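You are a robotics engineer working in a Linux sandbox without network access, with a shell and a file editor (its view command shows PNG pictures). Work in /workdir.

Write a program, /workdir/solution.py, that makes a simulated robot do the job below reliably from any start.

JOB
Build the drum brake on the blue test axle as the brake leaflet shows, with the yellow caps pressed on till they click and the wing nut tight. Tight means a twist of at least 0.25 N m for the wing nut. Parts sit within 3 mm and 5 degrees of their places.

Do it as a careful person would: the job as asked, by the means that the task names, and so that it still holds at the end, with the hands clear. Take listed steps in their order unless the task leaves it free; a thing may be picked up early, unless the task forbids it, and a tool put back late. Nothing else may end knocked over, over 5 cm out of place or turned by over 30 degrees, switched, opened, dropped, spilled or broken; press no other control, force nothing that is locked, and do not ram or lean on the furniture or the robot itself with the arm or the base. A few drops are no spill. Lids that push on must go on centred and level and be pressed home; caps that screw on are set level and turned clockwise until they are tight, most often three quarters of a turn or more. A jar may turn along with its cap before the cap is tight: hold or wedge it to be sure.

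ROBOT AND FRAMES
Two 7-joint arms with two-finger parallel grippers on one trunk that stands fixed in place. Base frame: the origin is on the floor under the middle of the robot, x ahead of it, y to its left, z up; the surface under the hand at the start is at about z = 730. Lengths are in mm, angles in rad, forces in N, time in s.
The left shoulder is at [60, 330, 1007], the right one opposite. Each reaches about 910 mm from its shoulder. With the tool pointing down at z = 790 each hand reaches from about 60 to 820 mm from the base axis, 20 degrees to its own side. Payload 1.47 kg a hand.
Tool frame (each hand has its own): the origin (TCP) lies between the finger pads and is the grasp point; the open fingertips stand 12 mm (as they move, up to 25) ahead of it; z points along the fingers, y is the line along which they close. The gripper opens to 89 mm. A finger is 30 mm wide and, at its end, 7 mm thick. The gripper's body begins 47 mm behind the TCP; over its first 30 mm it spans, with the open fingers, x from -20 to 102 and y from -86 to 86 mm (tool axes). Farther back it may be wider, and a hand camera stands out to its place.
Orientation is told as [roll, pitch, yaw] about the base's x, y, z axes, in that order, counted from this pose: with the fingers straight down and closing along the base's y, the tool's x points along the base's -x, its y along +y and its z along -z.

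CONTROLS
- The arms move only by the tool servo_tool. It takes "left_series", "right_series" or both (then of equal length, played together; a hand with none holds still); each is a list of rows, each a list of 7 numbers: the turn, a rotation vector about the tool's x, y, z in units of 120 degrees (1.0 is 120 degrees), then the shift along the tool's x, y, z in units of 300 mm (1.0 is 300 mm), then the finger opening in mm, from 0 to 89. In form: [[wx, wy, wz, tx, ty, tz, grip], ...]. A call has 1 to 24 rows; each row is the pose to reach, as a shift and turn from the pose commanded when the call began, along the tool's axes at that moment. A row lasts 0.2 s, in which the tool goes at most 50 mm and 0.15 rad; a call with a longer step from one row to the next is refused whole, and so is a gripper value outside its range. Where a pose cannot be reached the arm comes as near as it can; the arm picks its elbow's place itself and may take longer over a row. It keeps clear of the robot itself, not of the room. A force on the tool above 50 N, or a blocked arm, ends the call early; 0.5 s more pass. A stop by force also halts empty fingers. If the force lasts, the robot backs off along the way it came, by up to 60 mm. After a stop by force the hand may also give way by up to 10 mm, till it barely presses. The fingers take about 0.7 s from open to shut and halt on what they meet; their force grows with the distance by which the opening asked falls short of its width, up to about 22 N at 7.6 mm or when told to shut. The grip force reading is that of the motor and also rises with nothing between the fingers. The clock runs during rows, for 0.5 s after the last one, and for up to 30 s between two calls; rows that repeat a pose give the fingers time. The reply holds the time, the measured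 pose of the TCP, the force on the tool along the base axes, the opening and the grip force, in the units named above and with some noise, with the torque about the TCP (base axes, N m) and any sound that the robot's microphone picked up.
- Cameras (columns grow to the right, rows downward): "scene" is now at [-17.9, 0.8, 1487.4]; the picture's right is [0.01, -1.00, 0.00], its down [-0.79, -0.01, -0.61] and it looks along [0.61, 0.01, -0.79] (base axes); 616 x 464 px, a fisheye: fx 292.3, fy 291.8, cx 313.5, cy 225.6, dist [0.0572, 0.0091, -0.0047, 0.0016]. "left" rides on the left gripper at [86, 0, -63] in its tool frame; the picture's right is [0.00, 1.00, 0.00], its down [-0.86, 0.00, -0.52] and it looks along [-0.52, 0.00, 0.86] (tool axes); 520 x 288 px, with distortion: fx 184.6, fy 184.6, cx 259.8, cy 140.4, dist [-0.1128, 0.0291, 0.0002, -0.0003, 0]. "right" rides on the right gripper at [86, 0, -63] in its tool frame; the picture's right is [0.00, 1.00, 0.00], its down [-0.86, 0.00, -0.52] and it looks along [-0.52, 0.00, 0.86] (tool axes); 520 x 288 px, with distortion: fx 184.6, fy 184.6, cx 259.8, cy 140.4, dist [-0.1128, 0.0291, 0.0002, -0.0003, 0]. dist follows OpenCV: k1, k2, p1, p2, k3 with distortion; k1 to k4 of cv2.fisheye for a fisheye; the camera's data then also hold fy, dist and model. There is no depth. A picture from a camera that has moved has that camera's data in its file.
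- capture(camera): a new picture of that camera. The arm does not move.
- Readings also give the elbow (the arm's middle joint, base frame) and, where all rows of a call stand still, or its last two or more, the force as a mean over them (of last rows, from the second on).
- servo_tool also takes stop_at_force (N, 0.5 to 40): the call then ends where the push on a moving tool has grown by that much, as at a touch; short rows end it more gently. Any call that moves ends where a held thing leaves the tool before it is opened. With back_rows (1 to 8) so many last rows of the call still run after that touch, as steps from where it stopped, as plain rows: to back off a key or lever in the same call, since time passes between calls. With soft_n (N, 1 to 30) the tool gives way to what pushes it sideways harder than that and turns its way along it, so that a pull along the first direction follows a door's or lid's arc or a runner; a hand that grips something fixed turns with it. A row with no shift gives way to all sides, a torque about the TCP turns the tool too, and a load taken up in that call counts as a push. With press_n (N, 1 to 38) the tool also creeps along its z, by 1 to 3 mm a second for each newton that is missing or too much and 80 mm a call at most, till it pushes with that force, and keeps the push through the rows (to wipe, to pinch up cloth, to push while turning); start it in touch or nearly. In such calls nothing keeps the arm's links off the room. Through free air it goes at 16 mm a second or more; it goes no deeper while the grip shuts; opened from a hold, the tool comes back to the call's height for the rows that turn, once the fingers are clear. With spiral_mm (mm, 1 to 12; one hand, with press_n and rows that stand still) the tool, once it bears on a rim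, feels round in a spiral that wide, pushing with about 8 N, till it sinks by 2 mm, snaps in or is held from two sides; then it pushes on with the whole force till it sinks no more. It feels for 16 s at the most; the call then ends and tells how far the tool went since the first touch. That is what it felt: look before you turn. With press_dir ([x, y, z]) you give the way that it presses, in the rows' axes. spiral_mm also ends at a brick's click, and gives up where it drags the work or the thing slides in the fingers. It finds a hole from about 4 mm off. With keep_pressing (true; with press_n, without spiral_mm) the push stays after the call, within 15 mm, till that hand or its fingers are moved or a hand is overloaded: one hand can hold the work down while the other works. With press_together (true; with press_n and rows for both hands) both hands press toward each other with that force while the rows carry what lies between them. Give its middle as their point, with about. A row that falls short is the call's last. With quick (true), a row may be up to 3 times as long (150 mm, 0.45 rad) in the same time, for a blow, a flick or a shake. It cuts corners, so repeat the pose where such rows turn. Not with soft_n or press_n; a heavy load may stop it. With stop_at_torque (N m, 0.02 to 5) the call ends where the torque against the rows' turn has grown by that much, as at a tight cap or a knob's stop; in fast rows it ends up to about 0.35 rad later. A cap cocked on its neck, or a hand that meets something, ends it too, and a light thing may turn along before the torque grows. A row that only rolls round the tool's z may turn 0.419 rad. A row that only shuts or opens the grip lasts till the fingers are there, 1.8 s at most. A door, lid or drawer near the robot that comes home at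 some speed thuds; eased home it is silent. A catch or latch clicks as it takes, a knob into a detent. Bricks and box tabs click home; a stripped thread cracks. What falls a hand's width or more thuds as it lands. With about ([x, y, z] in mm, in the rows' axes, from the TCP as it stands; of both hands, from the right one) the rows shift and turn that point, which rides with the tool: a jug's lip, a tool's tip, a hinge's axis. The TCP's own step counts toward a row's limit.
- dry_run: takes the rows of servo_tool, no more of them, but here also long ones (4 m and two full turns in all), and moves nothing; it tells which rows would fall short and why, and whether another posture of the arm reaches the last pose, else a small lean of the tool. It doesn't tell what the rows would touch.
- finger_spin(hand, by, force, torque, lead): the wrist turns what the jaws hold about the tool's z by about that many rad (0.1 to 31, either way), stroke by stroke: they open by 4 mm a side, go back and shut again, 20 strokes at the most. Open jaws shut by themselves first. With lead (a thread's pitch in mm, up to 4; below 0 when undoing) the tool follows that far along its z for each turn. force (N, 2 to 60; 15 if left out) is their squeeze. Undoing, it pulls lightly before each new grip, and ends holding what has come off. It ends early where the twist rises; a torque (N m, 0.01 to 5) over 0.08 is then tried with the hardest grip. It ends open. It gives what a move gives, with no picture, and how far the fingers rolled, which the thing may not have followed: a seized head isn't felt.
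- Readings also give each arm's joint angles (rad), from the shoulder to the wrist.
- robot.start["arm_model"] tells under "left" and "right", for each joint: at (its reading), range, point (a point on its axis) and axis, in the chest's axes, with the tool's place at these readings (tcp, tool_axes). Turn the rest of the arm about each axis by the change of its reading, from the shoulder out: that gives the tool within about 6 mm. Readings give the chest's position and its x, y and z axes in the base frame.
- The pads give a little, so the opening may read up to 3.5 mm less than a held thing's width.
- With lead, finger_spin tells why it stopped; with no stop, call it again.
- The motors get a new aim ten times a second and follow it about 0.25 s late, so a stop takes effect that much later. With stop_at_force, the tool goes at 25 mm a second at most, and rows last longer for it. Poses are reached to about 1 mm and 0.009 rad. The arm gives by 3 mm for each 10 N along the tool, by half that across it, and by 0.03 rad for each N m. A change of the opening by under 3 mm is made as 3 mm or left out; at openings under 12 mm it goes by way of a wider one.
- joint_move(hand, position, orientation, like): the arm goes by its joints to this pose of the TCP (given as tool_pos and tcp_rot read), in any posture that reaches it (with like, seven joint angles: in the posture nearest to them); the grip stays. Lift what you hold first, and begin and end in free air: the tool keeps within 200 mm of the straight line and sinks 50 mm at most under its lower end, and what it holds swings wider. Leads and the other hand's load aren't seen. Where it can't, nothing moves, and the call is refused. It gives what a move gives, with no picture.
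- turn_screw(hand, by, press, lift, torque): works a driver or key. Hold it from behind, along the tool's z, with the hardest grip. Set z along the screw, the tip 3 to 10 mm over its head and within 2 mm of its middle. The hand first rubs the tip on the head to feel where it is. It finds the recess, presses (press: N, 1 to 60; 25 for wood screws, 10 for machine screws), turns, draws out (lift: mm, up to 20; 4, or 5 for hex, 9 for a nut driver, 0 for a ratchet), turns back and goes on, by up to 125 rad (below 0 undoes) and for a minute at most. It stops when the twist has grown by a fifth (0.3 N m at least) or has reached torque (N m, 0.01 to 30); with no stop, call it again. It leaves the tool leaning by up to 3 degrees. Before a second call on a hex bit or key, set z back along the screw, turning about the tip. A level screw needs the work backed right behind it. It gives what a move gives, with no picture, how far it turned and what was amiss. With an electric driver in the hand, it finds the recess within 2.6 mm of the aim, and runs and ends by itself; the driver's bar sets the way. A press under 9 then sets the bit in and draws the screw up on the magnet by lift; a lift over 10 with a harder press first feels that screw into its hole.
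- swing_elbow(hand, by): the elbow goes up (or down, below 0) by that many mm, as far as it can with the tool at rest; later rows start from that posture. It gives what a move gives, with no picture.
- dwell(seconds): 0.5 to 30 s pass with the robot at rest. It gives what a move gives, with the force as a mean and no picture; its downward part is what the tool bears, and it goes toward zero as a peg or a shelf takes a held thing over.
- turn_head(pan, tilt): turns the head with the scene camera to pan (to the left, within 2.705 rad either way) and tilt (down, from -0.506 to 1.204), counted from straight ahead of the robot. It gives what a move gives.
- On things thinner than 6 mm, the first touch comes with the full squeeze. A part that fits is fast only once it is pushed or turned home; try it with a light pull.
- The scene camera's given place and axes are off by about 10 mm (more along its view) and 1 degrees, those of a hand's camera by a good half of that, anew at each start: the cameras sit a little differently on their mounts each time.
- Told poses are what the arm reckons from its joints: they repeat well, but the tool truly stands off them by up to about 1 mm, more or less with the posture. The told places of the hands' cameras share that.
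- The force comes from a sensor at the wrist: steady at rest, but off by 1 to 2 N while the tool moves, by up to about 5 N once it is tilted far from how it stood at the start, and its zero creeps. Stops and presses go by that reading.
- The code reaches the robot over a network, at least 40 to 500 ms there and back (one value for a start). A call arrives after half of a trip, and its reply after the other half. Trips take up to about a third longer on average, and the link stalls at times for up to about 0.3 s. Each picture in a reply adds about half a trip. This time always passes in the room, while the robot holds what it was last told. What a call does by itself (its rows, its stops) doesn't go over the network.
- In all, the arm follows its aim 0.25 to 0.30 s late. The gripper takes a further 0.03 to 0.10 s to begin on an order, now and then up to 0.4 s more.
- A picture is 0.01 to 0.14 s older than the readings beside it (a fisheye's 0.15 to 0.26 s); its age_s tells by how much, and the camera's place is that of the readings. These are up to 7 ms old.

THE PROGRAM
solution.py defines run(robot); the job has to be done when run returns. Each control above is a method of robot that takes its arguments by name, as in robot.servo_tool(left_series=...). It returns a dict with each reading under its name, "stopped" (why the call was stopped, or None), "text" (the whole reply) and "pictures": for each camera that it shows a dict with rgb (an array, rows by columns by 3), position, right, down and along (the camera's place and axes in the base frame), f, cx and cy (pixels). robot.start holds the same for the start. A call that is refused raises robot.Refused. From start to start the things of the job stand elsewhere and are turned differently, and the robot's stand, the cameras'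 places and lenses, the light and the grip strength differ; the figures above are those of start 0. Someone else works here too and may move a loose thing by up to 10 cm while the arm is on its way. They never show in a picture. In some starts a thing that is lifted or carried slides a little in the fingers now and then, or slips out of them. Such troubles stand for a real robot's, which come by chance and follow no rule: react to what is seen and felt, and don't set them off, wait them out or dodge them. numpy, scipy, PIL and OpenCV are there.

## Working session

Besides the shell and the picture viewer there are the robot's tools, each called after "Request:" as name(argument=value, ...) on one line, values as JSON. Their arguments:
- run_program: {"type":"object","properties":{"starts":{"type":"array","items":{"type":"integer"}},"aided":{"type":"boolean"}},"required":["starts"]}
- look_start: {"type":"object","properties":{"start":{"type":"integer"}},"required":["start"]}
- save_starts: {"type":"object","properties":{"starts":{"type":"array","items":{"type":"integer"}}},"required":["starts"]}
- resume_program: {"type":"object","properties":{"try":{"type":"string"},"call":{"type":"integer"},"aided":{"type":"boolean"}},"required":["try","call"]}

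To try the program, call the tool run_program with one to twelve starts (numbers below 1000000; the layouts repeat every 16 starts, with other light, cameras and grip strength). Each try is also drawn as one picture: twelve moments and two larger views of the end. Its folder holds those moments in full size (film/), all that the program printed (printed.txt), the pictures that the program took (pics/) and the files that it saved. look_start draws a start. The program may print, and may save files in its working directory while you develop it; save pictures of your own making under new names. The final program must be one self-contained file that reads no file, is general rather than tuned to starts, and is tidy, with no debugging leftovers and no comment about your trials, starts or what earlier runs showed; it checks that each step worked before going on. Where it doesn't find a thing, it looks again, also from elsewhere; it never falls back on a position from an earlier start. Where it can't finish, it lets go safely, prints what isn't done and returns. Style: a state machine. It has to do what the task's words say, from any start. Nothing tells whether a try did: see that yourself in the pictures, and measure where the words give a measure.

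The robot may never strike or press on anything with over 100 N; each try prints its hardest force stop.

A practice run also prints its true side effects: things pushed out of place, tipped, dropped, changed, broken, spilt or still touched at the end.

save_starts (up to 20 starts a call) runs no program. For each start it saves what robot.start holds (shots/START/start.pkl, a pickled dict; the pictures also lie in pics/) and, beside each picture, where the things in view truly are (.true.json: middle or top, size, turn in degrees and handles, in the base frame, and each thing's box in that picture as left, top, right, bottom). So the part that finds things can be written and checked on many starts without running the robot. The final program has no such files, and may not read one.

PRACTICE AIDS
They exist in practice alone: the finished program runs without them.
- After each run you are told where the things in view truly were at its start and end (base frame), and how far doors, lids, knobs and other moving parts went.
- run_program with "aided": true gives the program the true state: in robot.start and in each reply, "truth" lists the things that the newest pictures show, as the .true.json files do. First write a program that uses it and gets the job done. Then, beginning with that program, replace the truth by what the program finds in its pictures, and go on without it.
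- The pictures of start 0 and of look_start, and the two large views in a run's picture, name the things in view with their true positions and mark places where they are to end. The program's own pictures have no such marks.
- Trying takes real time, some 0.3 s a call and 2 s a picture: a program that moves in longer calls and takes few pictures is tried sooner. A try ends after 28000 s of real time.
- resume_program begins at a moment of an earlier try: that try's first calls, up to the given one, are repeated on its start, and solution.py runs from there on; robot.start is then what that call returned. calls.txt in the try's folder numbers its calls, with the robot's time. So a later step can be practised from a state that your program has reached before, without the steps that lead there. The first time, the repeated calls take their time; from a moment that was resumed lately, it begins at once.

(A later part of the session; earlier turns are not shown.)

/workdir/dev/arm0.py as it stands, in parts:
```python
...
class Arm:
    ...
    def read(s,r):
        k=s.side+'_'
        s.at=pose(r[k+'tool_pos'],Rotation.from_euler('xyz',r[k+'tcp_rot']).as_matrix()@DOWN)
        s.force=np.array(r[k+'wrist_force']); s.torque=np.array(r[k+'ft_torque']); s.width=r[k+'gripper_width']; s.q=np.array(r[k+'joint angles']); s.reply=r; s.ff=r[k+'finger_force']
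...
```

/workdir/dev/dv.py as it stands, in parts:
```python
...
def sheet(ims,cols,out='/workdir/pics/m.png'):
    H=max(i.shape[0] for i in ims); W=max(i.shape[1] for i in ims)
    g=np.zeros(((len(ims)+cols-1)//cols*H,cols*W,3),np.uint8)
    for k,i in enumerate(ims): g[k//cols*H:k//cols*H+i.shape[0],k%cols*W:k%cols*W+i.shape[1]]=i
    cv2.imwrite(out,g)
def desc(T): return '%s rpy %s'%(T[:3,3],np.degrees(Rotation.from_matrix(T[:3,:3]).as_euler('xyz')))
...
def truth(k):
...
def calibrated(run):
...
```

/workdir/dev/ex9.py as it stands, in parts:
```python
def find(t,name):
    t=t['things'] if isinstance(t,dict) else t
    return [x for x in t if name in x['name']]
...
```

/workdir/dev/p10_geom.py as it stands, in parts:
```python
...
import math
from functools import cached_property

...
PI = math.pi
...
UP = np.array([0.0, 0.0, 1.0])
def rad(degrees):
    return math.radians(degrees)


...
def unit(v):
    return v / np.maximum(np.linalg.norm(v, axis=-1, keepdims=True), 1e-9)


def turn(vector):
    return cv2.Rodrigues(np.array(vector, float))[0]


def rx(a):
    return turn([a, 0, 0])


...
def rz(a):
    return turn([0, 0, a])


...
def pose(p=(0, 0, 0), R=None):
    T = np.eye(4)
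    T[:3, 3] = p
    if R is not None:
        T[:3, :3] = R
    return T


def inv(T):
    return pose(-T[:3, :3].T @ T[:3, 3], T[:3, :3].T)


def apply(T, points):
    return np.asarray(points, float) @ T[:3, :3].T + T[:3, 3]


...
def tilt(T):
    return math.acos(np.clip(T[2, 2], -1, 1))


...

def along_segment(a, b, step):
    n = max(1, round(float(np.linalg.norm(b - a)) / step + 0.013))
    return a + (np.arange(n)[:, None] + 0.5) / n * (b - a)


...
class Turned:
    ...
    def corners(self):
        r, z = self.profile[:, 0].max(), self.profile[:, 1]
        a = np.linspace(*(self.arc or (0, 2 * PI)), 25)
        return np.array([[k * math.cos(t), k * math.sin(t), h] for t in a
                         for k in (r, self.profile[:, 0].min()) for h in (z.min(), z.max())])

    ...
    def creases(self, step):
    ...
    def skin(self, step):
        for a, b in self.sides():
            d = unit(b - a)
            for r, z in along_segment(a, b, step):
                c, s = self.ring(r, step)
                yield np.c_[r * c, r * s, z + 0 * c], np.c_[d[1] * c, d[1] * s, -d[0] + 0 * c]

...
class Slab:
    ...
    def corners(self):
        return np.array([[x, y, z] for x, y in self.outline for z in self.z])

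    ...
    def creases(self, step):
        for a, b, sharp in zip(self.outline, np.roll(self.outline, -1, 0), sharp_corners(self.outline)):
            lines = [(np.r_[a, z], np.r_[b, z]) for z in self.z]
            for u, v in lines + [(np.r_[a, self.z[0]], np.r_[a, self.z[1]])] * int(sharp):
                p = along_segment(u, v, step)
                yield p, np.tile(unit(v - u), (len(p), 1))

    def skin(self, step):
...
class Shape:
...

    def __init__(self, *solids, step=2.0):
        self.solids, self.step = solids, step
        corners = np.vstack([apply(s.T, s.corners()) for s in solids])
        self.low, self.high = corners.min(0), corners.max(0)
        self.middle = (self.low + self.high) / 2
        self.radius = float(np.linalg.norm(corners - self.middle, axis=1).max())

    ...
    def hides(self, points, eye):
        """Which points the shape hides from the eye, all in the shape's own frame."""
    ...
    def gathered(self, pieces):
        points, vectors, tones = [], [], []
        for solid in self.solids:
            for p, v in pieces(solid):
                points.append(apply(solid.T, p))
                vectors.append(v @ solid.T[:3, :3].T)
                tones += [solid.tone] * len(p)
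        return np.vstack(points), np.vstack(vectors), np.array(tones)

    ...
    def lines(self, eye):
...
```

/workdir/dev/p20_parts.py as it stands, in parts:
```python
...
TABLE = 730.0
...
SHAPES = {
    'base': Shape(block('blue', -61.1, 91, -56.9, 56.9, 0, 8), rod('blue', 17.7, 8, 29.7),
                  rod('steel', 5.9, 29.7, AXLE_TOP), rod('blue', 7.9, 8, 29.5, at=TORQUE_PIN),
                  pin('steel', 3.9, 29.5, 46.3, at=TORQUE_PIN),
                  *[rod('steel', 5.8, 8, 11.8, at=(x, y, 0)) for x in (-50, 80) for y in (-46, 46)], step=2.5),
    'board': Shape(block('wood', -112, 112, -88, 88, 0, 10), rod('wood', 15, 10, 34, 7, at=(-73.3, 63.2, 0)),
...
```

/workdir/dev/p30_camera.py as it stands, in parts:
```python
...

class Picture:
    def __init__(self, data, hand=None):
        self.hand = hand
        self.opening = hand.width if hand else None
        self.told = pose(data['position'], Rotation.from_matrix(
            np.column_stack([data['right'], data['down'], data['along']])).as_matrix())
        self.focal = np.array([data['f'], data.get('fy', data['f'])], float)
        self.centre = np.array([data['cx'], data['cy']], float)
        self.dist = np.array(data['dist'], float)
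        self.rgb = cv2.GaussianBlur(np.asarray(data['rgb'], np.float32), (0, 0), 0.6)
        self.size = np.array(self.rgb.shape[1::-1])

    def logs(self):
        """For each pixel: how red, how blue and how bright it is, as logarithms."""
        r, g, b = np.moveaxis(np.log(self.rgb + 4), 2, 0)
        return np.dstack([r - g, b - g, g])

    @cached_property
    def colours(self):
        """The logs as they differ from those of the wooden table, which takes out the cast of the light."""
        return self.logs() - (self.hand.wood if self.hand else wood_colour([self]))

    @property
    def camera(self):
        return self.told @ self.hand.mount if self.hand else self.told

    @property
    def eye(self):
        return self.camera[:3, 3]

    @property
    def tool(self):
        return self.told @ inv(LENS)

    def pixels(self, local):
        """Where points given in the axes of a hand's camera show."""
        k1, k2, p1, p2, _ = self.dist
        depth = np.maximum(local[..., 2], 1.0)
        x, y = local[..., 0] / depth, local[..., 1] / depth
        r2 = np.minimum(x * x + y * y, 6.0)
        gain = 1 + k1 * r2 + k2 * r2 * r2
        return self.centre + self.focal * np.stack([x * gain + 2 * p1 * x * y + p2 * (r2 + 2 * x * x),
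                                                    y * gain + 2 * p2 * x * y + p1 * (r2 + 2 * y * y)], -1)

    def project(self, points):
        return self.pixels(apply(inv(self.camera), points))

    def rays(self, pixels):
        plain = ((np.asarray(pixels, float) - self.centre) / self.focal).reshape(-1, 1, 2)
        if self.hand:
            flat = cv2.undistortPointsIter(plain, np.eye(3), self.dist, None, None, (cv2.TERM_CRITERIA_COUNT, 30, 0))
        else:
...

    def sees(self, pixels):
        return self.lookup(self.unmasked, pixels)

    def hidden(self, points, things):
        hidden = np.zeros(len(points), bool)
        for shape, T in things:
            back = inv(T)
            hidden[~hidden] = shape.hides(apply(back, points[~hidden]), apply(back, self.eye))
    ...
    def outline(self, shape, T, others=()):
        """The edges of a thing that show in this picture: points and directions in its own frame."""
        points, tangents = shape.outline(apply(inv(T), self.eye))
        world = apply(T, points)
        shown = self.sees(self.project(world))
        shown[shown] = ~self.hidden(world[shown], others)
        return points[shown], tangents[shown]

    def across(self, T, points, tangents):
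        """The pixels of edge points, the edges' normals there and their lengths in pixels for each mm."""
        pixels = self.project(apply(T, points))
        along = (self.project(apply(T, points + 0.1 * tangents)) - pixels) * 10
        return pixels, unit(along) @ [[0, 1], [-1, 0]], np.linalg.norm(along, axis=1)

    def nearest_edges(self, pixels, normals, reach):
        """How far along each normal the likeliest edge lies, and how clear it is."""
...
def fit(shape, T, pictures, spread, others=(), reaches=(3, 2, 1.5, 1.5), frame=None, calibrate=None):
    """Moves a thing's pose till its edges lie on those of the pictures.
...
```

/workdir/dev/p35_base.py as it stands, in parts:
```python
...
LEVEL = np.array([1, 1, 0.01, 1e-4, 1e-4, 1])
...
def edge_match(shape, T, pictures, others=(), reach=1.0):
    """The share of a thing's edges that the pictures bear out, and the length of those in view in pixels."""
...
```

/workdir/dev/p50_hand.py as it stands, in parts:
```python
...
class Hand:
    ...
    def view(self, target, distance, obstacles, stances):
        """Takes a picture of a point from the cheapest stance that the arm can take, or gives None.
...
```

```bash
cd /workdir/dev; python3 - <<'E'
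s=open('p10_geom.py').read()
s=s.replace('''    def __init__(self, *solids, step=2.0):
        self.solids, self.step = solids, step
''','''    def __init__(self, *solids, step=2.0):
        self.solids, self.step, self.aspects = solids, step, {}
''')
s=s.replace('''                tones += [solid.tone] * len(p)
''','''                tones += [list(TONES).index(solid.tone)] * len(p)
''')
s=s.rstrip()+'''

    def aspect(self, direction):
        """Samples of the edges and the surface that show from about that direction, around the middle."""
        key = tuple(np.rint(3 * unit(direction)).astype(int))
        if key not in self.aspects:
            toward = unit(np.array(key, float) + [0.03, 0.02, 0])
            eye, shuffle = self.middle + 220 * toward, np.random.default_rng(0).permutation
            points, tangents, real = self.lines(eye)
            edge = shuffle(np.flatnonzero(real))[:350]
            lengths = np.linalg.norm(np.cross(tangents, toward), axis=1) * self.step * real.sum() / len(edge)
            edge = edge[~self.hides(points[edge], eye)]
            spots, normals, tones = self.skin
            facing = (normals * unit(eye - spots)).sum(1)
            face = shuffle(np.flatnonzero(facing > 0.1))[:200]
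            areas = facing * (1.3 * self.step) ** 2 * (facing > 0.1).sum() / len(face)
            face = face[~self.hides(spots[face], eye)]
            self.aspects[key] = (points[edge] - self.middle, tangents[edge], lengths[edge],
                                 spots[face] - self.middle, tones[face], areas[face])
        return self.aspects[key]
'''
s=s.replace('''def along_segment(a, b, step):''','''# How each material shows, as a mix of streaks in (redder, bluer) than the table:
# start, end, width, then brightness, its spread and the streak's share.
TONES = {
    'wood': [((0, 0), (0.08, -0.055), 0.027, 0, 0.27, 1), ((-0.01, 0.02), (0.08, -0.06), 0.03, -0.55, 0.35, 0.1)],
    'steel': [((-0.16, 0.3), (-0.11, 0.22), 0.028, 0.05, 0.4, 0.6), ((-0.11, 0.22), (0.05, -0.08), 0.03, -0.6, 0.45, 0.4),
              ((-0.16, 0.3), (-0.4, 0.52), 0.04, -0.7, 0.45, 0.15)],
    'dark': [((-0.14, 0.28), (0.02, 0.05), 0.035, -0.85, 0.35, 1)],
    'brass': [((-0.02, -0.12), (0.11, -0.6), 0.05, -0.25, 0.35, 1), ((-0.15, 0.15), (-0.02, -0.12), 0.05, -0.1, 0.45, 0.15)],
    'yellow': [((0, -0.3), (0.06, -1.05), 0.065, 0.22, 0.25, 1)],
    'red': [((0.3, 0.2), (0.75, 0), 0.09, -0.5, 0.5, 1)],
    'brown': [((0.02, 0.13), (0.28, -0.14), 0.035, -0.3, 0.32, 1)],
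    'blue': [((-0.25, 0.43), (-0.54, 0.61), 0.04, -0.2, 0.4, 1)],
}


def along_segment(a, b, step):''')
open('p10_geom.py','w').write(s)

s=open('p20_parts.py').read()
s+='''

def resting(down):
    """The turn that brings a direction of a thing straight down."""
    down = unit(np.array(down, float) + [1e-6, 0, 0])
    return turn(unit(np.cross(down, -UP)) * math.acos(np.clip(-down[2], -1, 1)))


class Kind:
    """What is known of a kind of part.

    It looks the same after 1/spins of a turn (0: any turn) and, with flips, upside down.  downs are its
    directions that may point down at rest.  A grip is a middle, the line of closing and the width;
    bites tell how far past that middle the fingertips may go, the best first."""

    def __init__(self, name, spins, flips, downs, grips, bites):
        self.name, self.shape, self.spins, self.grips, self.bites = name, SHAPES[name], spins, grips, bites
        self.rests = [resting(down) for down in downs]
        self.flips = [np.eye(3), rx(PI)][:1 + flips]
        self.twins = [rz(2 * PI * k / (spins or 24)) @ flip for flip in self.flips for k in range(spins or 24)]

    def about_middle(self, R):
        return pose(self.shape.middle - R @ self.shape.middle, R)

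    def depth(self, R):
        """How far the part reaches below its middle when turned by R."""
        return float(-((np.vstack([self.shape.skin[0], self.shape.creases[0]]) - self.shape.middle) @ R[2]).min())

    def headings(self, rest):
        """The turns about the vertical that make a resting part look different."""
        period = 2 * PI
        if abs(rest[2, 2]) > 0.99:
            period = period / self.spins if self.spins else 0.01
        return [rz(a) @ rest for a in np.linspace(0, period, math.ceil(period * self.shape.radius / 5.5), endpoint=False)]


def round_grips(z, width, step=15):
    return [((0, 0, z), rz(rad(a))[:, 0], width) for a in range(0, 180, step)]


def shoe_grips(side):
    return [((50.1 * side, 0, 17), (1, 0, 0), 9.7), ((50 * side, 0, 10.85), (0, 0, 1), 21.7),
            *[(50.1 * out + z * UP, out, 9.7) for z in (17, 3) for out in [np.array([0.56 * side, -0.83, 0])]]]


UPRIGHT = (0, 0, -1)
KINDS = {kind.name: kind for kind in (
    Kind('plate', 1, False, [UPRIGHT, (0, -0.27, 0.96)], round_grips(12, 27.6), (3, 1.5)),
    Kind('cam', 2, False, [UPRIGHT, (0.96, 0, 0.28), (0.98, 0, -0.19), (0, 1, 0), (0.8, 0.6, 0), (0.8, -0.6, 0)],
         [((0, 0, 36), (1, 0, 0), 7.6), ((0, 0, 36), (0, 1, 0), 19.4)], (6, 3)),
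    *[Kind(name, 1, False, [UPRIGHT, UP, (1, 0, 0), (-1, 0, 0)], shoe_grips(side), (4, 2))
      for name, side in (('leading shoe', 1), ('trailing shoe', -1))],
    Kind('spring', 2, True, [UPRIGHT, (0, 0.55, -0.83), (0, -0.55, -0.83)],
         [((0, 0, 0), (1, 0, 0), 79), *[((x, 0, 0), rx(rad(a))[:, 1], 9.4) for x in (0, -10, 10) for a in range(-60, 61, 20)]],
         (2,)),
    Kind('link', 2, True, [UPRIGHT], [((0, 0, 1.35), (0, 1, 0), 17), ((0, 0, 1.35), (1, 0, 0), 43)], (2.3, 0.8)),
    Kind('cap', 0, False, [UPRIGHT, (1, 0, 0), UP], round_grips(5.5, 14.6), (3, 1.5)),
    Kind('sleeve', 0, True, [UPRIGHT, (1, 0, 0)], round_grips(13.9, 21.8), (0, 4, -5)),
    Kind('drum', 5, False, [UPRIGHT, UP], round_grips(45, 29.8, 18), (4,)),
    Kind('washer', 0, True, [UPRIGHT], round_grips(1.25, 29.6), (2.2, 0.7)),
    Kind('nut', 2, False, [UPRIGHT, (0, 0.84, 0.54), (0, 1, 0), UP],
         [((0, 0, 6), (0, 1, 0), 22.8), ((0, 0, 21), (1, 0, 0), 48.6)], (3, 1.5)))}
'''
open('p20_parts.py','w').write(s)

s=open('p30_camera.py').read()
s=s.replace('''    def project(self, points):''','''    @cached_property
    def tones(self):
        """For each material, the log of how likely it is to give each pixel."""
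        hue, bright = self.colours[..., :2], self.colours[..., 2]
        likely = np.full((len(TONES), *bright.shape), 0.15, np.float32)
        for layer, streaks in zip(likely, TONES.values()):
            for start, end, width, level, spread, share in streaks:
                way, off = np.float32(end) - np.float32(start), hue - np.float32(start)
                off -= np.clip(off @ way / (way @ way), 0, 1)[..., None] * way
                layer += (share / (2 * PI * width * spread * (math.hypot(*way) + 2.5 * width))
                          * np.exp(-0.5 * ((off[..., 0] ** 2 + off[..., 1] ** 2) / width ** 2 + ((bright - level) / spread) ** 2)))
        return np.log(likely).astype(np.float16)

    @cached_property
    def contrasts(self):
        """For each of the BINS directions, how clearly an edge runs across it near each pixel."""
        dx, dy = (cv2.Sobel(self.rgb, cv2.CV_32F, *order, scale=1 / 8) for order in ((1, 0), (0, 1)))
        xx, xy, yy = (dx * dx).sum(2), (dx * dy).sum(2), (dy * dy).sum(2)
        layers = []
        for angle in np.arange(BINS) * PI / BINS:
            c, s = math.cos(angle), math.sin(angle)
            power = c * c * xx + 2 * c * s * xy + s * s * yy
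            layer = power / (power + 50) * (power / (xx + yy + 1e-3)) ** 4
            layers.append(cv2.GaussianBlur(cv2.dilate(layer, np.ones((3, 3))), (0, 0), 0.8) - 0.5 * cv2.blur(layer, (15, 15)))
        return np.array(layers, np.float16)

    def project(self, points):''')
s=s.replace('''class Picture:''','''BINS = 8


def bin_of(normals):
    return np.rint(np.arctan2(normals[:, 1], normals[:, 0]) * BINS / PI).astype(int) % BINS


class Picture:''')
s=s.replace('''    def sees(self, pixels):
        return self.lookup(self.unmasked, pixels)
''','''    def sees(self, pixels):
        return self.lookup(self.unmasked, pixels)

    def shows(self, points):
        """Which points of the room lie in the picture and clear of the fingers."""
        return self.sees(self.project(points)) & ((points - self.eye) @ self.camera[:3, 2] > 20)
''')
s=s.replace("        shown = self.sees(self.project(world))\n","        shown = self.shows(world)\n")
open('p30_camera.py','w').write(s)
E
cat > p40_find.py <<'E'


# ---------------------------------------------------------------------------
# The table top, and finding parts on it.
# ---------------------------------------------------------------------------

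def disc(cells):
    return cv2.getStructuringElement(cv2.MORPH_ELLIPSE, (2 * cells + 1,) * 2)


def level_grid(low, high, step):
    return np.dstack(np.meshgrid(*[np.arange(a, b + 0.01, step) for a, b in zip(low, high)], indexing='ij'))


def at_height(xy, z):
    return np.concatenate([xy, np.full((*xy.shape[:-1], 1), z)], -1)


class Ground:
    """A map of the table top, with the leaflet and whatever else stands on it that is no part of the job."""
    CELL = 4.0

    def __init__(self, pictures, axle):
        self.low = axle[:2, 3] - [340, 540]
        self.xy = level_grid(self.low, axle[:2, 3] + [420, 540], self.CELL)
        points = at_height(self.xy, TABLE)
        seen, plain, ruddy, white = np.zeros((4, *points.shape[:2]))
        for picture in pictures:
            shown = picture.shows(points) & (unit(picture.eye - points)[..., 2] > 0.6)
            red, blue, bright = np.moveaxis(picture.lookup(picture.colours, picture.project(points)), 2, 0)
            wood = shown & (np.hypot(red - 0.03, blue + 0.02) < 0.09)
            seen += shown
            plain += wood & (bright > -0.9)
            ruddy += wood & (red > 0.04)
            white += shown & (np.hypot(red + 0.13, blue - 0.25) < 0.08) & (bright > -0.1)
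        bare = cv2.morphologyEx((plain > 0.25 * seen).astype(np.uint8), cv2.MORPH_OPEN, disc(2))
        self.ruddy = (ruddy > 0.5 * plain) & (bare > 0)
        labels = ndimage.label(bare)[0]
        top = labels == np.bincount(labels[bare > 0]).argmax()
        self.table = cv2.fillConvexPoly(np.zeros_like(bare), cv2.convexHull(np.argwhere(top)[:, ::-1].astype(np.int32)), 1) > 0
        behind = (self.xy[..., 0] > axle[0, 3] + 120) & self.table.any(0)
        solid = (self.table | behind) & (bare == 0) & (np.linalg.norm(self.xy - axle[:2, 3], axis=2) > 112)
        labels = ndimage.label(cv2.morphologyEx(solid.astype(np.uint8), cv2.MORPH_OPEN, disc(2)))[0]
        self.heights = np.zeros(bare.shape)
        for number, box in enumerate(ndimage.find_objects(labels), 1):
            patch = labels == number
            if max(span.stop - span.start for span in box) * self.CELL > 200:
                paper = white[patch].sum() > 0.2 * seen[patch].sum() or not self.table[patch].all() and behind[patch].all()
                ramp = np.minimum(270, 15 + 1.8 * self.CELL * np.cumsum(patch, 0))
                self.heights[patch] = ramp[patch] if paper else 80
        self.clutter = np.c_[self.xy.reshape(-1, 2), TABLE + self.heights.ravel()][self.heights.ravel() > 0]
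        self.clear = ndimage.distance_transform_edt(self.table & (self.heights == 0)) * self.CELL
        self.foreign = ndimage.binary_dilation(self.heights > 0, iterations=2)

    def lookup(self, layer, points):
        cells = np.clip(np.rint((points[..., :2] - self.low) / self.CELL).astype(int), 0, np.array(layer.shape) - 1)
        return layer[cells[..., 0], cells[..., 1]]


def find_board(ground, pictures, others):
    """The parts board is a little redder than the table."""
    labels = ndimage.label(cv2.morphologyEx(ndimage.binary_fill_holes(ground.ruddy).astype(np.uint8), cv2.MORPH_OPEN, disc(5)))[0]
    board, found = SHAPES['board'], []
    for number in range(1, labels.max() + 1):
        middle, sides, angle = cv2.minAreaRect(ground.xy[labels == number].astype(np.float32))
        if 100 < min(sides) and max(sides) < 330:
            views = best_views(pictures, np.r_[middle, TABLE + 10], 5)
            for quarter in range(4):
                T = pose([*middle, TABLE], rz(rad(angle + 90 * quarter)))
                T = fit(board, T, views, LEVEL * [20, 20, 1, 1, 1, 0.2], others, (14, 10, 7, 5, 3, 2))
                found.append((edge_match(board, T, views, others)[0], T))
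    match, T = max(found, key=lambda entry: entry[0], default=(0, None))
    return T if match > 0.25 else None


def best_views(pictures, point, most):
    """The nearest pictures that show a point."""
    ring = point + 12 * np.array([[0, 0, 0], [1, 0, 0], [-1, 0, 0], [0, 1, 0], [0, -1, 0]])
    return sorted((picture for picture in pictures if picture.shows(ring).all()),
                  key=lambda picture: np.linalg.norm(picture.eye - point))[:most]


@cache
def pixel_rays(size, focal, centre, dist):
    pixels = np.dstack(np.meshgrid(np.arange(size[0]), np.arange(size[1]))).astype(np.float32)
    flat = cv2.undistortPoints(((pixels - centre) / focal).reshape(-1, 1, 2), np.eye(3), np.array(dist))
    return at_height(flat.reshape(pixels.shape), 1).astype(np.float32)


class Clues:
    """What a picture shows beyond the things that are known."""
    FAR = 4000.0

    def __init__(self, picture, things, ground):
        self.picture = picture
        keys = np.full(picture.rgb.shape[:2], self.FAR * 8, np.float32)
        for shape, T in things:
            points, normals, tones = shape.skin
            world = apply(T, points)
            shown = picture.shows(world) & (((picture.eye - world) * (normals @ T[:3, :3].T)).sum(1) > 0)
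            if shown.any():
                distance, own = np.linalg.norm(world[shown] - picture.eye, axis=1), np.full_like(keys, self.FAR * 8)
                np.minimum.at(own, tuple(np.rint(picture.project(world[shown])).astype(int).T[::-1]),
                              (np.rint(distance) * 8 + tones[shown]).astype(np.float32))
                gap = 1.3 * shape.step * picture.focal[0] / np.percentile(distance, 25)
                keys = np.minimum(keys, cv2.erode(own, disc(math.ceil(0.6 * gap))))
        self.depth, labels = keys // 8, keys.astype(int) % 8
        rays = pixel_rays(*map(tuple, (picture.size, picture.focal, picture.centre, picture.dist))) @ picture.camera[:3, :3].T
        floor = picture.eye + rays * ((TABLE - picture.eye[2]) / np.minimum(rays[..., 2:], -0.05))
        tones, behind = picture.tones.astype(np.float32), self.depth == self.FAR
        usual = np.where(behind & (ground.lookup(ground.clear, floor) < 6), tones[1:3].max(0), -2)
        for tone, likely in enumerate(tones):
            usual = np.where(cv2.dilate((labels == tone).view(np.uint8), disc(2)) > 0, np.maximum(usual, likely), usual)
        self.valid = picture.unmasked & ~(behind & ground.lookup(ground.foreign, floor))
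        self.maps = np.concatenate([np.clip(tones - usual, -2.5, 2.5), EDGE_WORTH * (picture.contrasts - 0.3)]) * self.valid
        self.maps = self.maps.astype(np.float16)
        self.odd = self.maps[:len(TONES)].max(0) > 0.7
        known = np.zeros((BINS, *keys.shape), np.uint8)
        for shape, T in things:
            points, tangents, real = shape.lines(apply(inv(T), picture.eye))
            real &= self.open(apply(T, points), 5)
            pixels, normals, _ = picture.across(T, points[real], tangents[real])
            known[(bin_of(normals), *np.rint(pixels).astype(int).T[::-1])] = 1
        self.old = np.array([cv2.dilate(layer, disc(2)) for layer in known | np.roll(known, 1, 0) | np.roll(known, -1, 0)]) > 0
        self.maps[len(TONES):][self.old] = 0

    def open(self, points, slack):
        """Which points show in the picture with no known thing before them."""
        picture = self.picture
        return picture.shows(points) & (np.linalg.norm(points - picture.eye, axis=-1)
                                        < picture.lookup(self.depth, picture.project(points)) + slack)

    def scan(self, shape, turns, places):
        """A rough score for each turn of a shape with its middle at each of the places, which lie close together."""
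        picture, centre = self.picture, places.mean(0)
        shifts = np.rint(picture.project(places) - picture.project(centre)).astype(int)
        middle = np.rint(picture.project(centre)).astype(int)
        reach = np.abs(picture.project(centre + shape.radius * np.vstack([np.eye(3), -np.eye(3)])) - middle).max()
        half = int(1.5 * reach + np.abs(shifts).max() + 2)
        pixels = middle + level_grid((-half, -half), (half, half), 1).astype(int).swapaxes(0, 1)
        inside = np.clip(pixels, 0, picture.size - 1)
        window = self.maps[:, inside[..., 1], inside[..., 0]].astype(np.float32)
        window *= picture.lookup(self.depth, pixels) > np.linalg.norm(centre - picture.eye) - shape.radius - 12
        side, scores = 2 * half + 1, []
        for R in turns:
            points, tangents, lengths, spots, tones, areas = shape.aspect((picture.eye - centre) @ R)
            T = pose(centre, R)
            edge, normals, _ = picture.across(T, points, tangents)
            cells = np.rint(np.vstack([edge, picture.project(apply(T, spots))])).astype(int) - middle + half
            index = np.r_[len(TONES) + bin_of(normals), tones] * side * side + cells @ [1, side]
            scores.append(window.take((shifts @ [1, side])[:, None] + index, mode='clip') @ np.float32(np.r_[lengths, areas]))
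        return np.array(scores)

    def weigh(self, shape, T):
        """The score of one pose, and the most that it could be."""
        picture, T = self.picture, T @ pose(shape.middle)
        points, tangents, lengths, spots, tones, areas = shape.aspect(apply(inv(T), picture.eye))
        pixels, normals, _ = picture.across(T, points, tangents)
        offset, weight = picture.nearest_edges(pixels, normals, 1.5)
        u, v = np.clip(np.rint(pixels).astype(int), 0, picture.size - 1).T
        lengths = lengths * (self.open(apply(T, points), 6) & self.valid[v, u] & ~self.old[bin_of(normals), v, u])
        u, v = np.clip(np.rint(picture.project(apply(T, spots))).astype(int), 0, picture.size - 1).T
        areas = areas * (self.open(apply(T, spots), 6) & self.valid[v, u])
        met = lengths @ (weight / (1 + offset ** 4))
        return np.array([EDGE_WORTH * (met - 0.35 * lengths.sum()) + areas @ self.maps[tones, v, u], met, lengths.sum()])


EDGE_WORTH = 12.0
Find = namedtuple('Find', 'score match kind T')


class Finder:
    """Tells where parts lie, from a set of pictures."""
    LEVELS = TABLE + np.array([3, 8, 13, 19, 26, 34, 41, 50, 59, 68, 80, 93])

    def __init__(self, pictures, things, ground):
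        self.pictures, self.things, self.ground = pictures, things, ground
        self.known = np.vstack([apply(T, shape.skin[0]) for shape, T in things])
        self.clues = cache(lambda picture: Clues(picture, things, ground))

    def spots(self, low, high):
        """Clouds of points in a stretch of the table that most views show as something new, with their tones."""
        xy = level_grid(low, high, 3.0)
        points = np.stack([at_height(xy, z) for z in self.LEVELS], 2)
        over = ndimage.binary_dilation(self.ground.table, iterations=6) & ~self.ground.foreign
        seen, odd = np.zeros((2, *points.shape[:3]))
        for picture in self.pictures:
            near = (np.linalg.norm(xy - picture.eye[:2], axis=2) < 0.95 * (picture.eye[2] - TABLE)) & self.ground.lookup(over, xy)
            if near.any():
                clues, pixels = self.clues(picture), picture.project(points[near])
                shown = clues.open(points[near], 3) & picture.lookup(clues.valid, pixels)
                seen[near] += shown
                odd[near] += shown & picture.lookup(clues.odd, pixels)
        filled = (odd >= min(2, len(self.pictures))) & (odd > 0.62 * seen)
        labels = ndimage.label(ndimage.binary_dilation(filled.any(2)))[0]
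        clouds = [points[filled & (labels == number)[..., None]] for number in range(1, labels.max() + 1)]
        return sorted((cloud for cloud in clouds if len(cloud) >= 8), key=len, reverse=True)

    def suits(self, kind, cloud):
        """Whether a cloud is about the size and has some of the tone of a kind of part."""
        if np.linalg.norm(np.ptp(cloud[:, :2], axis=0)) < 0.75 * kind.shape.radius - 10:
            return False
        tone = np.bincount(kind.shape.skin[2]).argmax()
        shares = [(picture.lookup(self.clues(picture).maps[tone], picture.project(cloud)) > 0.5).mean()
                  for picture in best_views(self.pictures, cloud.mean(0), 4)]
        return bool(shares) and np.mean(shares) * len(cloud) > min(0.15 * len(cloud), 25)

    def judge(self, kind, T, views):
        score, met, length = sum(self.clues(view).weigh(kind.shape, T) for view in views)
        return Find(score / len(views), met / max(length, 30), kind, T)

    def refine(self, kind, T, views, reaches=(4, 3, 2, 1.5)):
        """Fits a pose in all ways, then lays the part down level if it rests nearly so."""
        shape = kind.shape
        others = [(other, at) for other, at in self.things
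                  if np.linalg.norm(apply(at, other.middle) - apply(T, shape.middle)) < other.radius + shape.radius + 40]
        T = fit(shape, T, views, [3, 3, 3, 0.15, 0.15, 0.15], others, reaches)
        free = self.judge(kind, T, views)
        down = -T[2, :3]
        rest = max((rest @ flip for rest in kind.rests[:1] + [R for R in kind.rests if abs(R[2, 2]) > 0.99] for flip in kind.flips),
                   key=lambda rest: -rest[2] @ down)
        R = resting(T[:3, :3] @ -rest[2]) @ T[:3, :3]
        if np.abs((shape.skin[0] - shape.middle) @ (R - T[:3, :3]).T).max() > 3.5:
            return free
        T = pose(apply(T, shape.middle) - R @ shape.middle, R)
        level = self.judge(kind, fit(shape, T, views, [2, 2, 2, 1e-4, 1e-4, 0.1], others, (2, 1.5)), views)
        return level if level.score > free.score - 0.06 * abs(free.score) else free

    def search(self, kind, low, high, rests, views=None):
        """The best pose for a part whose middle lies between two corners."""
        shape, trials = kind.shape, []
        tiles = np.maximum(1, np.rint((high - low) / 40)).astype(int)
        size = (high - low) / tiles
        for tile in np.ndindex(*tiles):
            xy = level_grid(low + size * tile, low + size * tile + size, 2.7).reshape(-1, 2)
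            under = self.known[np.linalg.norm(self.known[:, :2] - xy.mean(0), axis=1) < size.max() / 2 + 0.5 * shape.radius, 2]
            lifts = np.arange(0, min(under.max(initial=TABLE) - TABLE, 95) + 2, 4.0)
            for rest in rests:
                turns = kind.headings(rest)
                places = np.vstack([at_height(xy, TABLE + kind.depth(rest) + lift) for lift in lifts])
                shown = views or best_views(self.pictures, places.mean(0), 4)
                if shown:
                    scores = sum(self.clues(view).scan(shape, turns, places) for view in shown) / len(shown)
                    for k in np.argsort(-scores.max(1))[:3]:
                        trials.append((scores[k].max(), pose(places[scores[k].argmax()] - turns[k] @ shape.middle, turns[k])))
        chosen = []
        for score, T in sorted(trials, key=lambda trial: -trial[0]):
            if len(chosen) < 3 and score > 0 and all(np.abs(apply(T, shape.creases[0]) - apply(other, shape.creases[0])).max() > 9
                                                     for other in chosen):
                chosen.append(T)
        finds = [self.refine(kind, T, shown) for T in chosen
                 for shown in [views or best_views(self.pictures, apply(T, shape.middle), 4)] if shown]
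        return max(finds, key=lambda find: find.score, default=None)

    def explain(self, cloud, kinds):
        """The best poses of those kinds of parts that could make up a cloud, the likeliest first."""
        finds = []
        for kind in kinds:
            if self.suits(kind, cloud):
                low, high = cloud[:, :2].min(0), cloud[:, :2].max(0)
                play = np.maximum((high - low) / 2 - 0.45 * kind.shape.radius, 6 + 0.15 * kind.shape.radius)
                finds.append(self.search(kind, (low + high) / 2 - play, (low + high) / 2 + play, kind.rests))
        return sorted(filter(None, finds), key=lambda find: -find.score)
E
sed -i 's/^from functools import cached_property/from collections import namedtuple\nfrom functools import cache, cached_property/' p10_geom.py
cat > t10.py <<'E'
from dv import *
k=int(sys.argv[1]); t0=time.time()
H,P=calibrated(f'020_start{k}'); A=H['left'].axle
G=Ground([p for p in P if p.tag=='survey'],A); things=[(SHAPES['base'],A)]
B=find_board(G,P,things); tr=truth(k); print('board',desc(B),[desc(T) for a,T,_ in tr if a=='board'],time.time()-t0)
things.append((SHAPES['board'],B))
F=Finder(P,things,G); clouds=F.spots(A[:2,3]-[300,480],A[:2,3]+[330,430]); print(len(clouds),time.time()-t0)
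im=np.dstack([G.table*90,G.heights*0.9,G.ruddy*90]).astype(np.uint8)[::-1,::-1]; im=cv2.resize(im,None,fx=4,fy=4,interpolation=cv2.INTER_NEAREST)
def px(p): return int(im.shape[1]-(p[1]-G.low[1])),int(im.shape[0]-(p[0]-G.low[0]))
for c in clouds:
    for p in c: cv2.circle(im,px(p),1,(255,255,255),-1)
    t1=time.time(); m=c.mean(0); tt=min(tr,key=lambda e:np.linalg.norm(apply(e[1],SHAPES[e[0]].middle)-m)+99*(e[0]=='board')); d=np.linalg.norm(apply(tt[1],SHAPES[tt[0]].middle)[:2]-m[:2])
    fs=F.explain(c,KINDS.values())
    print(len(c),m.round(),np.ptp(c,axis=0).round(),tt[0] if d<30 else '-','%.1fs'%(time.time()-t1),'; '.join('%s %.0f %.2f'%(f.kind.name[:7],f.score,f.match) for f in fs[:3]),(apply(fs[0].T,fs[0].kind.shape.middle)-tt[2]['centre']).round(1) if fs and d<30 else '',round(math.degrees(tilt(fs[0].T))) if fs else '')
cv2.imwrite('/workdir/pics/m.png',im); print(time.time()-t0)
E
python3 t10.py 129
```

```text
Traceback (most recent call last):
  File "/workdir/dev/t10.py", line 5, in <module>
    B=find_board(G,P,things); tr=truth(k); print('board',desc(B),[desc(T) for a,T,_ in tr if a=='board'],time.time()-t0)
                                                         ~~~~^^^
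  File "/workdir/dev/dv.py", line 30, in desc
    def desc(T): return '%s rpy %s'%(T[:3,3],np.degrees(Rotation.from_matrix(T[:3,:3]).as_euler('xyz')))
                                     ~^^^^^^
TypeError: 'NoneType' object is not subscriptable
```

View /workdir/pics/m.png

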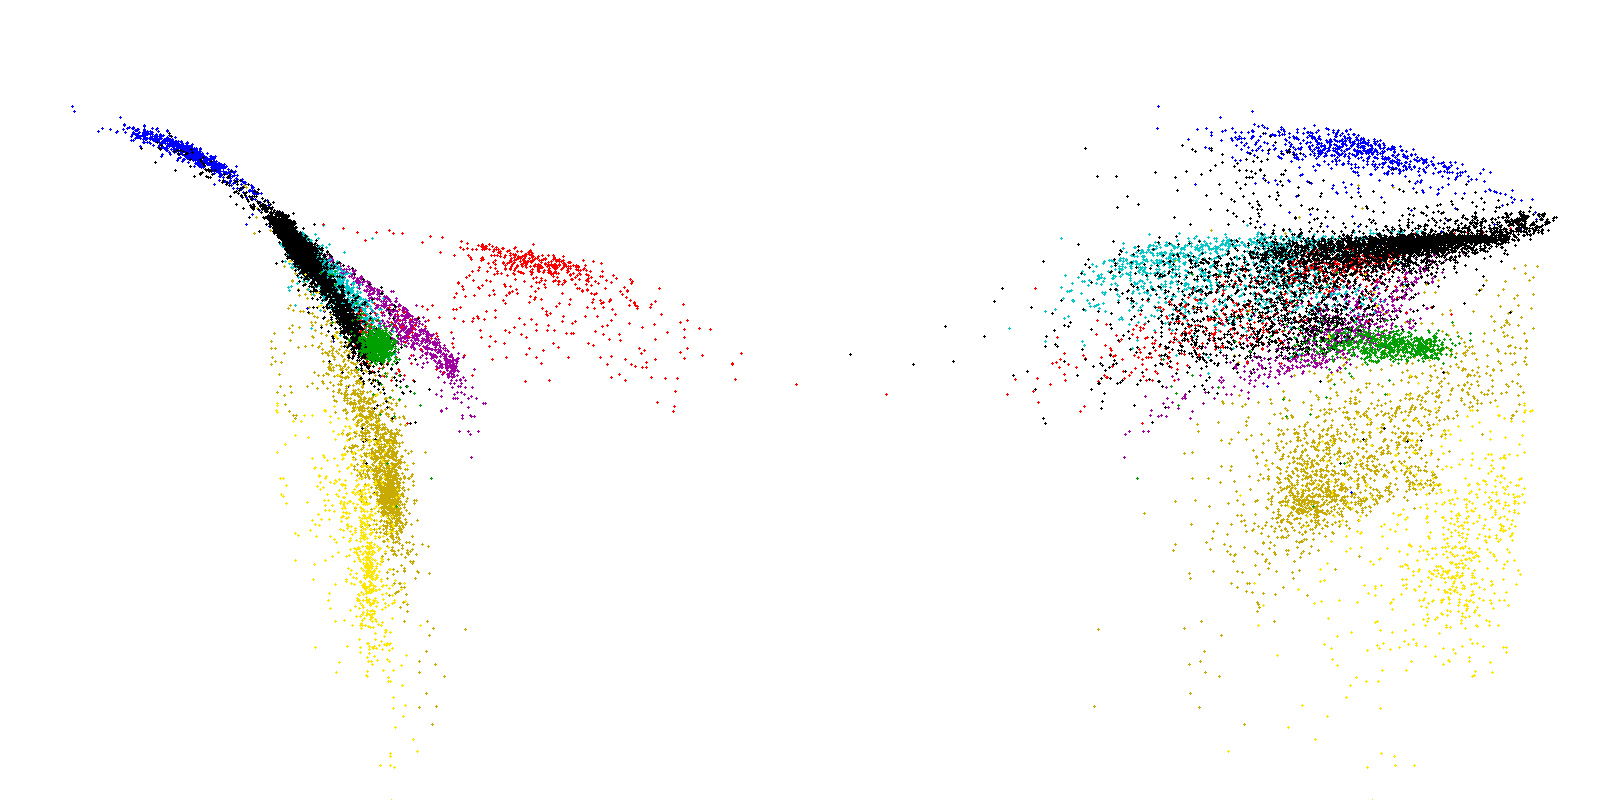

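```bash
cd /workdir/dev; cat > t11.py <<'E'
from dv import *
ims=[]
for k in range(128,136):
    H,P=calibrated(f'020_start{k}'); A=H['left'].axle
    G=Ground([p for p in P if p.tag=='survey'],A); things=[(SHAPES['base'],A)]
    B=find_board(G,P,things); print(desc(B) if B is not None else None,[desc(T) for a,T,_ in truth(k) if a=='board'])
    ims.append(np.dstack([G.table*90,G.heights*0.9,G.ruddy*190]).astype(np.uint8)[::-1,::-1].copy())
sheet(ims,4)
E
python3 t11.py
```

```text
[ 522.56 -178.07  730.  ] rpy [ -0.    0.  -90.6] ['[ 523. -179.  730.] rpy [  0.   0. -91.]']
None ['[ 469. -242.  730.] rpy [  0.   0. -85.]']
[ 478.41 -238.42  730.  ] rpy [ -0.     0.   -88.64] ['[ 478. -239.  730.] rpy [  0.   0. -88.]']
[ 447.34 -134.84  729.99] rpy [ -0.    -0.   -88.03] ['[ 446. -135.  730.] rpy [  0.   0. -88.]']
[ 659.5  -235.08  729.99] rpy [  0.     0.   -89.95] ['[ 660. -235.  730.] rpy [  0.   0. -90.]']
[ 512.58 -299.85  729.99] rpy [  0.    -0.   -91.97] ['[ 512. -300.  730.] rpy [  0.   0. -92.]']
[521.64 -75.92 730.  ] rpy [ -0.     0.   -91.62] ['[522. -76. 730.] rpy [  0.   0. -91.]']
[ 562.82 -234.78  730.  ] rpy [  0.    -0.   -89.81] ['[ 560. -235.  730.] rpy [  0.   0. -90.]']
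```

View /workdir/pics/m.png

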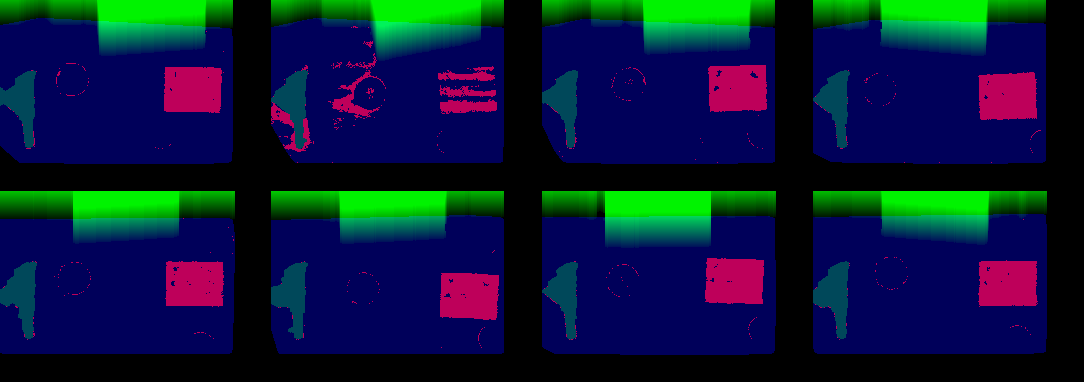

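```bash
cd /workdir/dev; python3 - <<'E'
s=open('p40_find.py').read()
s=s.replace("seen, plain, ruddy, white = np.zeros","seen, plain, redness, white = np.zeros")
s=s.replace('''            wood = shown & (np.hypot(red - 0.03, blue + 0.02) < 0.09)
            seen += shown
            plain += wood & (bright > -0.9)
            ruddy += wood & (red > 0.04)
''','''            wood = shown & (np.hypot(red - 0.03, blue + 0.02) < 0.11) & (bright > -0.9)
            seen += shown
            plain += wood
            redness += wood * red
''')
s=s.replace("        self.ruddy = (ruddy > 0.5 * plain) & (bare > 0)\n","        self.bare, self.redness = bare.astype(float), bare * redness / np.maximum(plain, 1)\n")
a=s.index("def find_board"); b=s.index("def best_views")
s=s[:a]+'''def find_board(ground, pictures, others):
    """The parts board is a little redder than the table round it."""
    def mean_over(mask):
        total, count = (cv2.filter2D(layer, -1, mask / mask.sum(), borderType=cv2.BORDER_CONSTANT)
                        for layer in (ground.redness, ground.bare))
        return np.where(count > 0.45, total / np.maximum(count, 0.01), np.nan)

    board, guesses = SHAPES['board'], []
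    for yaw in np.radians(np.arange(0, 180, 5)):
        beyond = (np.abs(level_grid((-180, -180), (180, 180), ground.CELL) @ rz(yaw)[:2, :2]) - board.high[:2]).max(2)
        contrast = np.nan_to_num(mean_over((beyond < 0) & (beyond > -30)) - mean_over((beyond > 0) & (beyond < 30)))
        guesses.append((contrast.max(), pose([*ground.xy.reshape(-1, 2)[contrast.argmax()], TABLE], rz(yaw))))
    guess = max(guesses, key=lambda entry: entry[0])[1]
    views = best_views(pictures, guess[:3, 3], 6)
    found = [fit(board, guess @ pose(R=rz(a)), views, LEVEL * [9, 9, 1, 1, 1, 0.1], others, (7, 5, 4, 3, 2, 1.5)) for a in (0, PI)]
    match, T = max(((edge_match(board, T, views, others)[0], T) for T in found), key=lambda entry: entry[0])
    return T if match > 0.25 else None


'''+s[b:]
open('p40_find.py','w').write(s)
E
sed -i 's/G.ruddy\*190/G.redness.clip(0,0.1)*2000/' t11.py; sed -i 's/G.ruddy\*90/G.bare*30/' t10.py; python3 t11.py; python3 t10.py 129
```

```text
[ 522.64 -178.06  730.  ] rpy [ -0.     0.   -90.58] ['[ 523. -179.  730.] rpy [  0.   0. -91.]']
[ 469.7  -242.88  730.  ] rpy [ -0.     0.   -87.64] ['[ 469. -242.  730.] rpy [  0.   0. -85.]']
[ 478.41 -238.4   730.  ] rpy [ -0.     0.   -88.69] ['[ 478. -239.  730.] rpy [  0.   0. -88.]']
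[ 447.39 -134.95  729.99] rpy [ -0.    -0.   -88.07] ['[ 446. -135.  730.] rpy [  0.   0. -88.]']
[ 659.61 -235.05  729.99] rpy [  0.     0.   -89.88] ['[ 660. -235.  730.] rpy [  0.   0. -90.]']
[ 512.16 -300.07  730.  ] rpy [ -0.    -0.   -91.54] ['[ 512. -300.  730.] rpy [  0.   0. -92.]']
[521.68 -76.01 730.  ] rpy [ -0.     0.   -91.45] ['[522. -76. 730.] rpy [  0.   0. -91.]']
[ 563.07 -234.77  730.  ] rpy [  0.    -0.   -89.84] ['[ 560. -235.  730.] rpy [  0.   0. -90.]']
Still running in the background as job /tmp/bash_jobs.1000/fae130884bd7 (pid 3354).
```

```bash
kill -- -$(cat /tmp/bash_jobs.1000/fae130884bd7/pid); cd /workdir/dev; sed -i 's/    fs=F.explain(c,KINDS.values())/    fs=F.explain(c,KINDS.values()) if len(sys.argv)>2 else []/' t10.py; timeout 200 python3 -u t10.py 129
```

```text
board [ 469.7  -242.88  730.  ] rpy [ -0.     0.   -87.64] ['[ 469. -242.  730.] rpy [  0.   0. -85.]'] 3.720367193222046
21 12.231194019317627
31243 [378. 136. 763.] [324. 303.  90.] - 0.0s   
2557 [279. -10. 751.] [108.  90.  77.] trailing shoe 0.0s   
2045 [ 265. -148.  748.] [114.  75.  90.] leading shoe 0.0s   
322 [643. 139. 760.] [51. 15. 90.] - 0.0s   
317 [523. -95. 739.] [72. 48. 23.] spring 0.0s   
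290 [ 343. -227.  752.] [36. 24. 47.] sleeve 0.0s   
282 [ 459. -153.  752.] [33. 45. 42.] washer 0.0s   
271 [ 323. -319.  739.] [39. 72. 23.] spring 0.0s   
179 [ 464. -218.  751.] [24. 39. 33.] link 0.0s   
176 [ 230. -260.  744.] [21. 24. 56.] cap 0.0s   
175 [550. 110. 753.] [18. 24. 47.] cam 0.0s   
133 [ 511. -279.  747.] [21. 18. 26.] cap 0.0s   
32 [692. 169. 741.] [15. 24. 23.] - 0.0s   
24 [188.  71. 757.] [18. 27. 65.] - 0.0s   
20 [ 525. -351.  749.] [24.  0. 26.] - 0.0s   
17 [185. 171. 747.] [ 9. 27. 31.] - 0.0s   
16 [410.  -1. 778.] [12. 12. 46.] - 0.0s   
13 [203. 102. 814.] [ 3. 36. 13.] - 0.0s   
13 [458. 393. 743.] [36. 12. 38.] - 0.0s   
12 [331. 384. 749.] [18. 15. 77.] - 0.0s   
11 [199. -34. 806.] [12. 30. 43.] - 0.0s   
12.392555952072144
```

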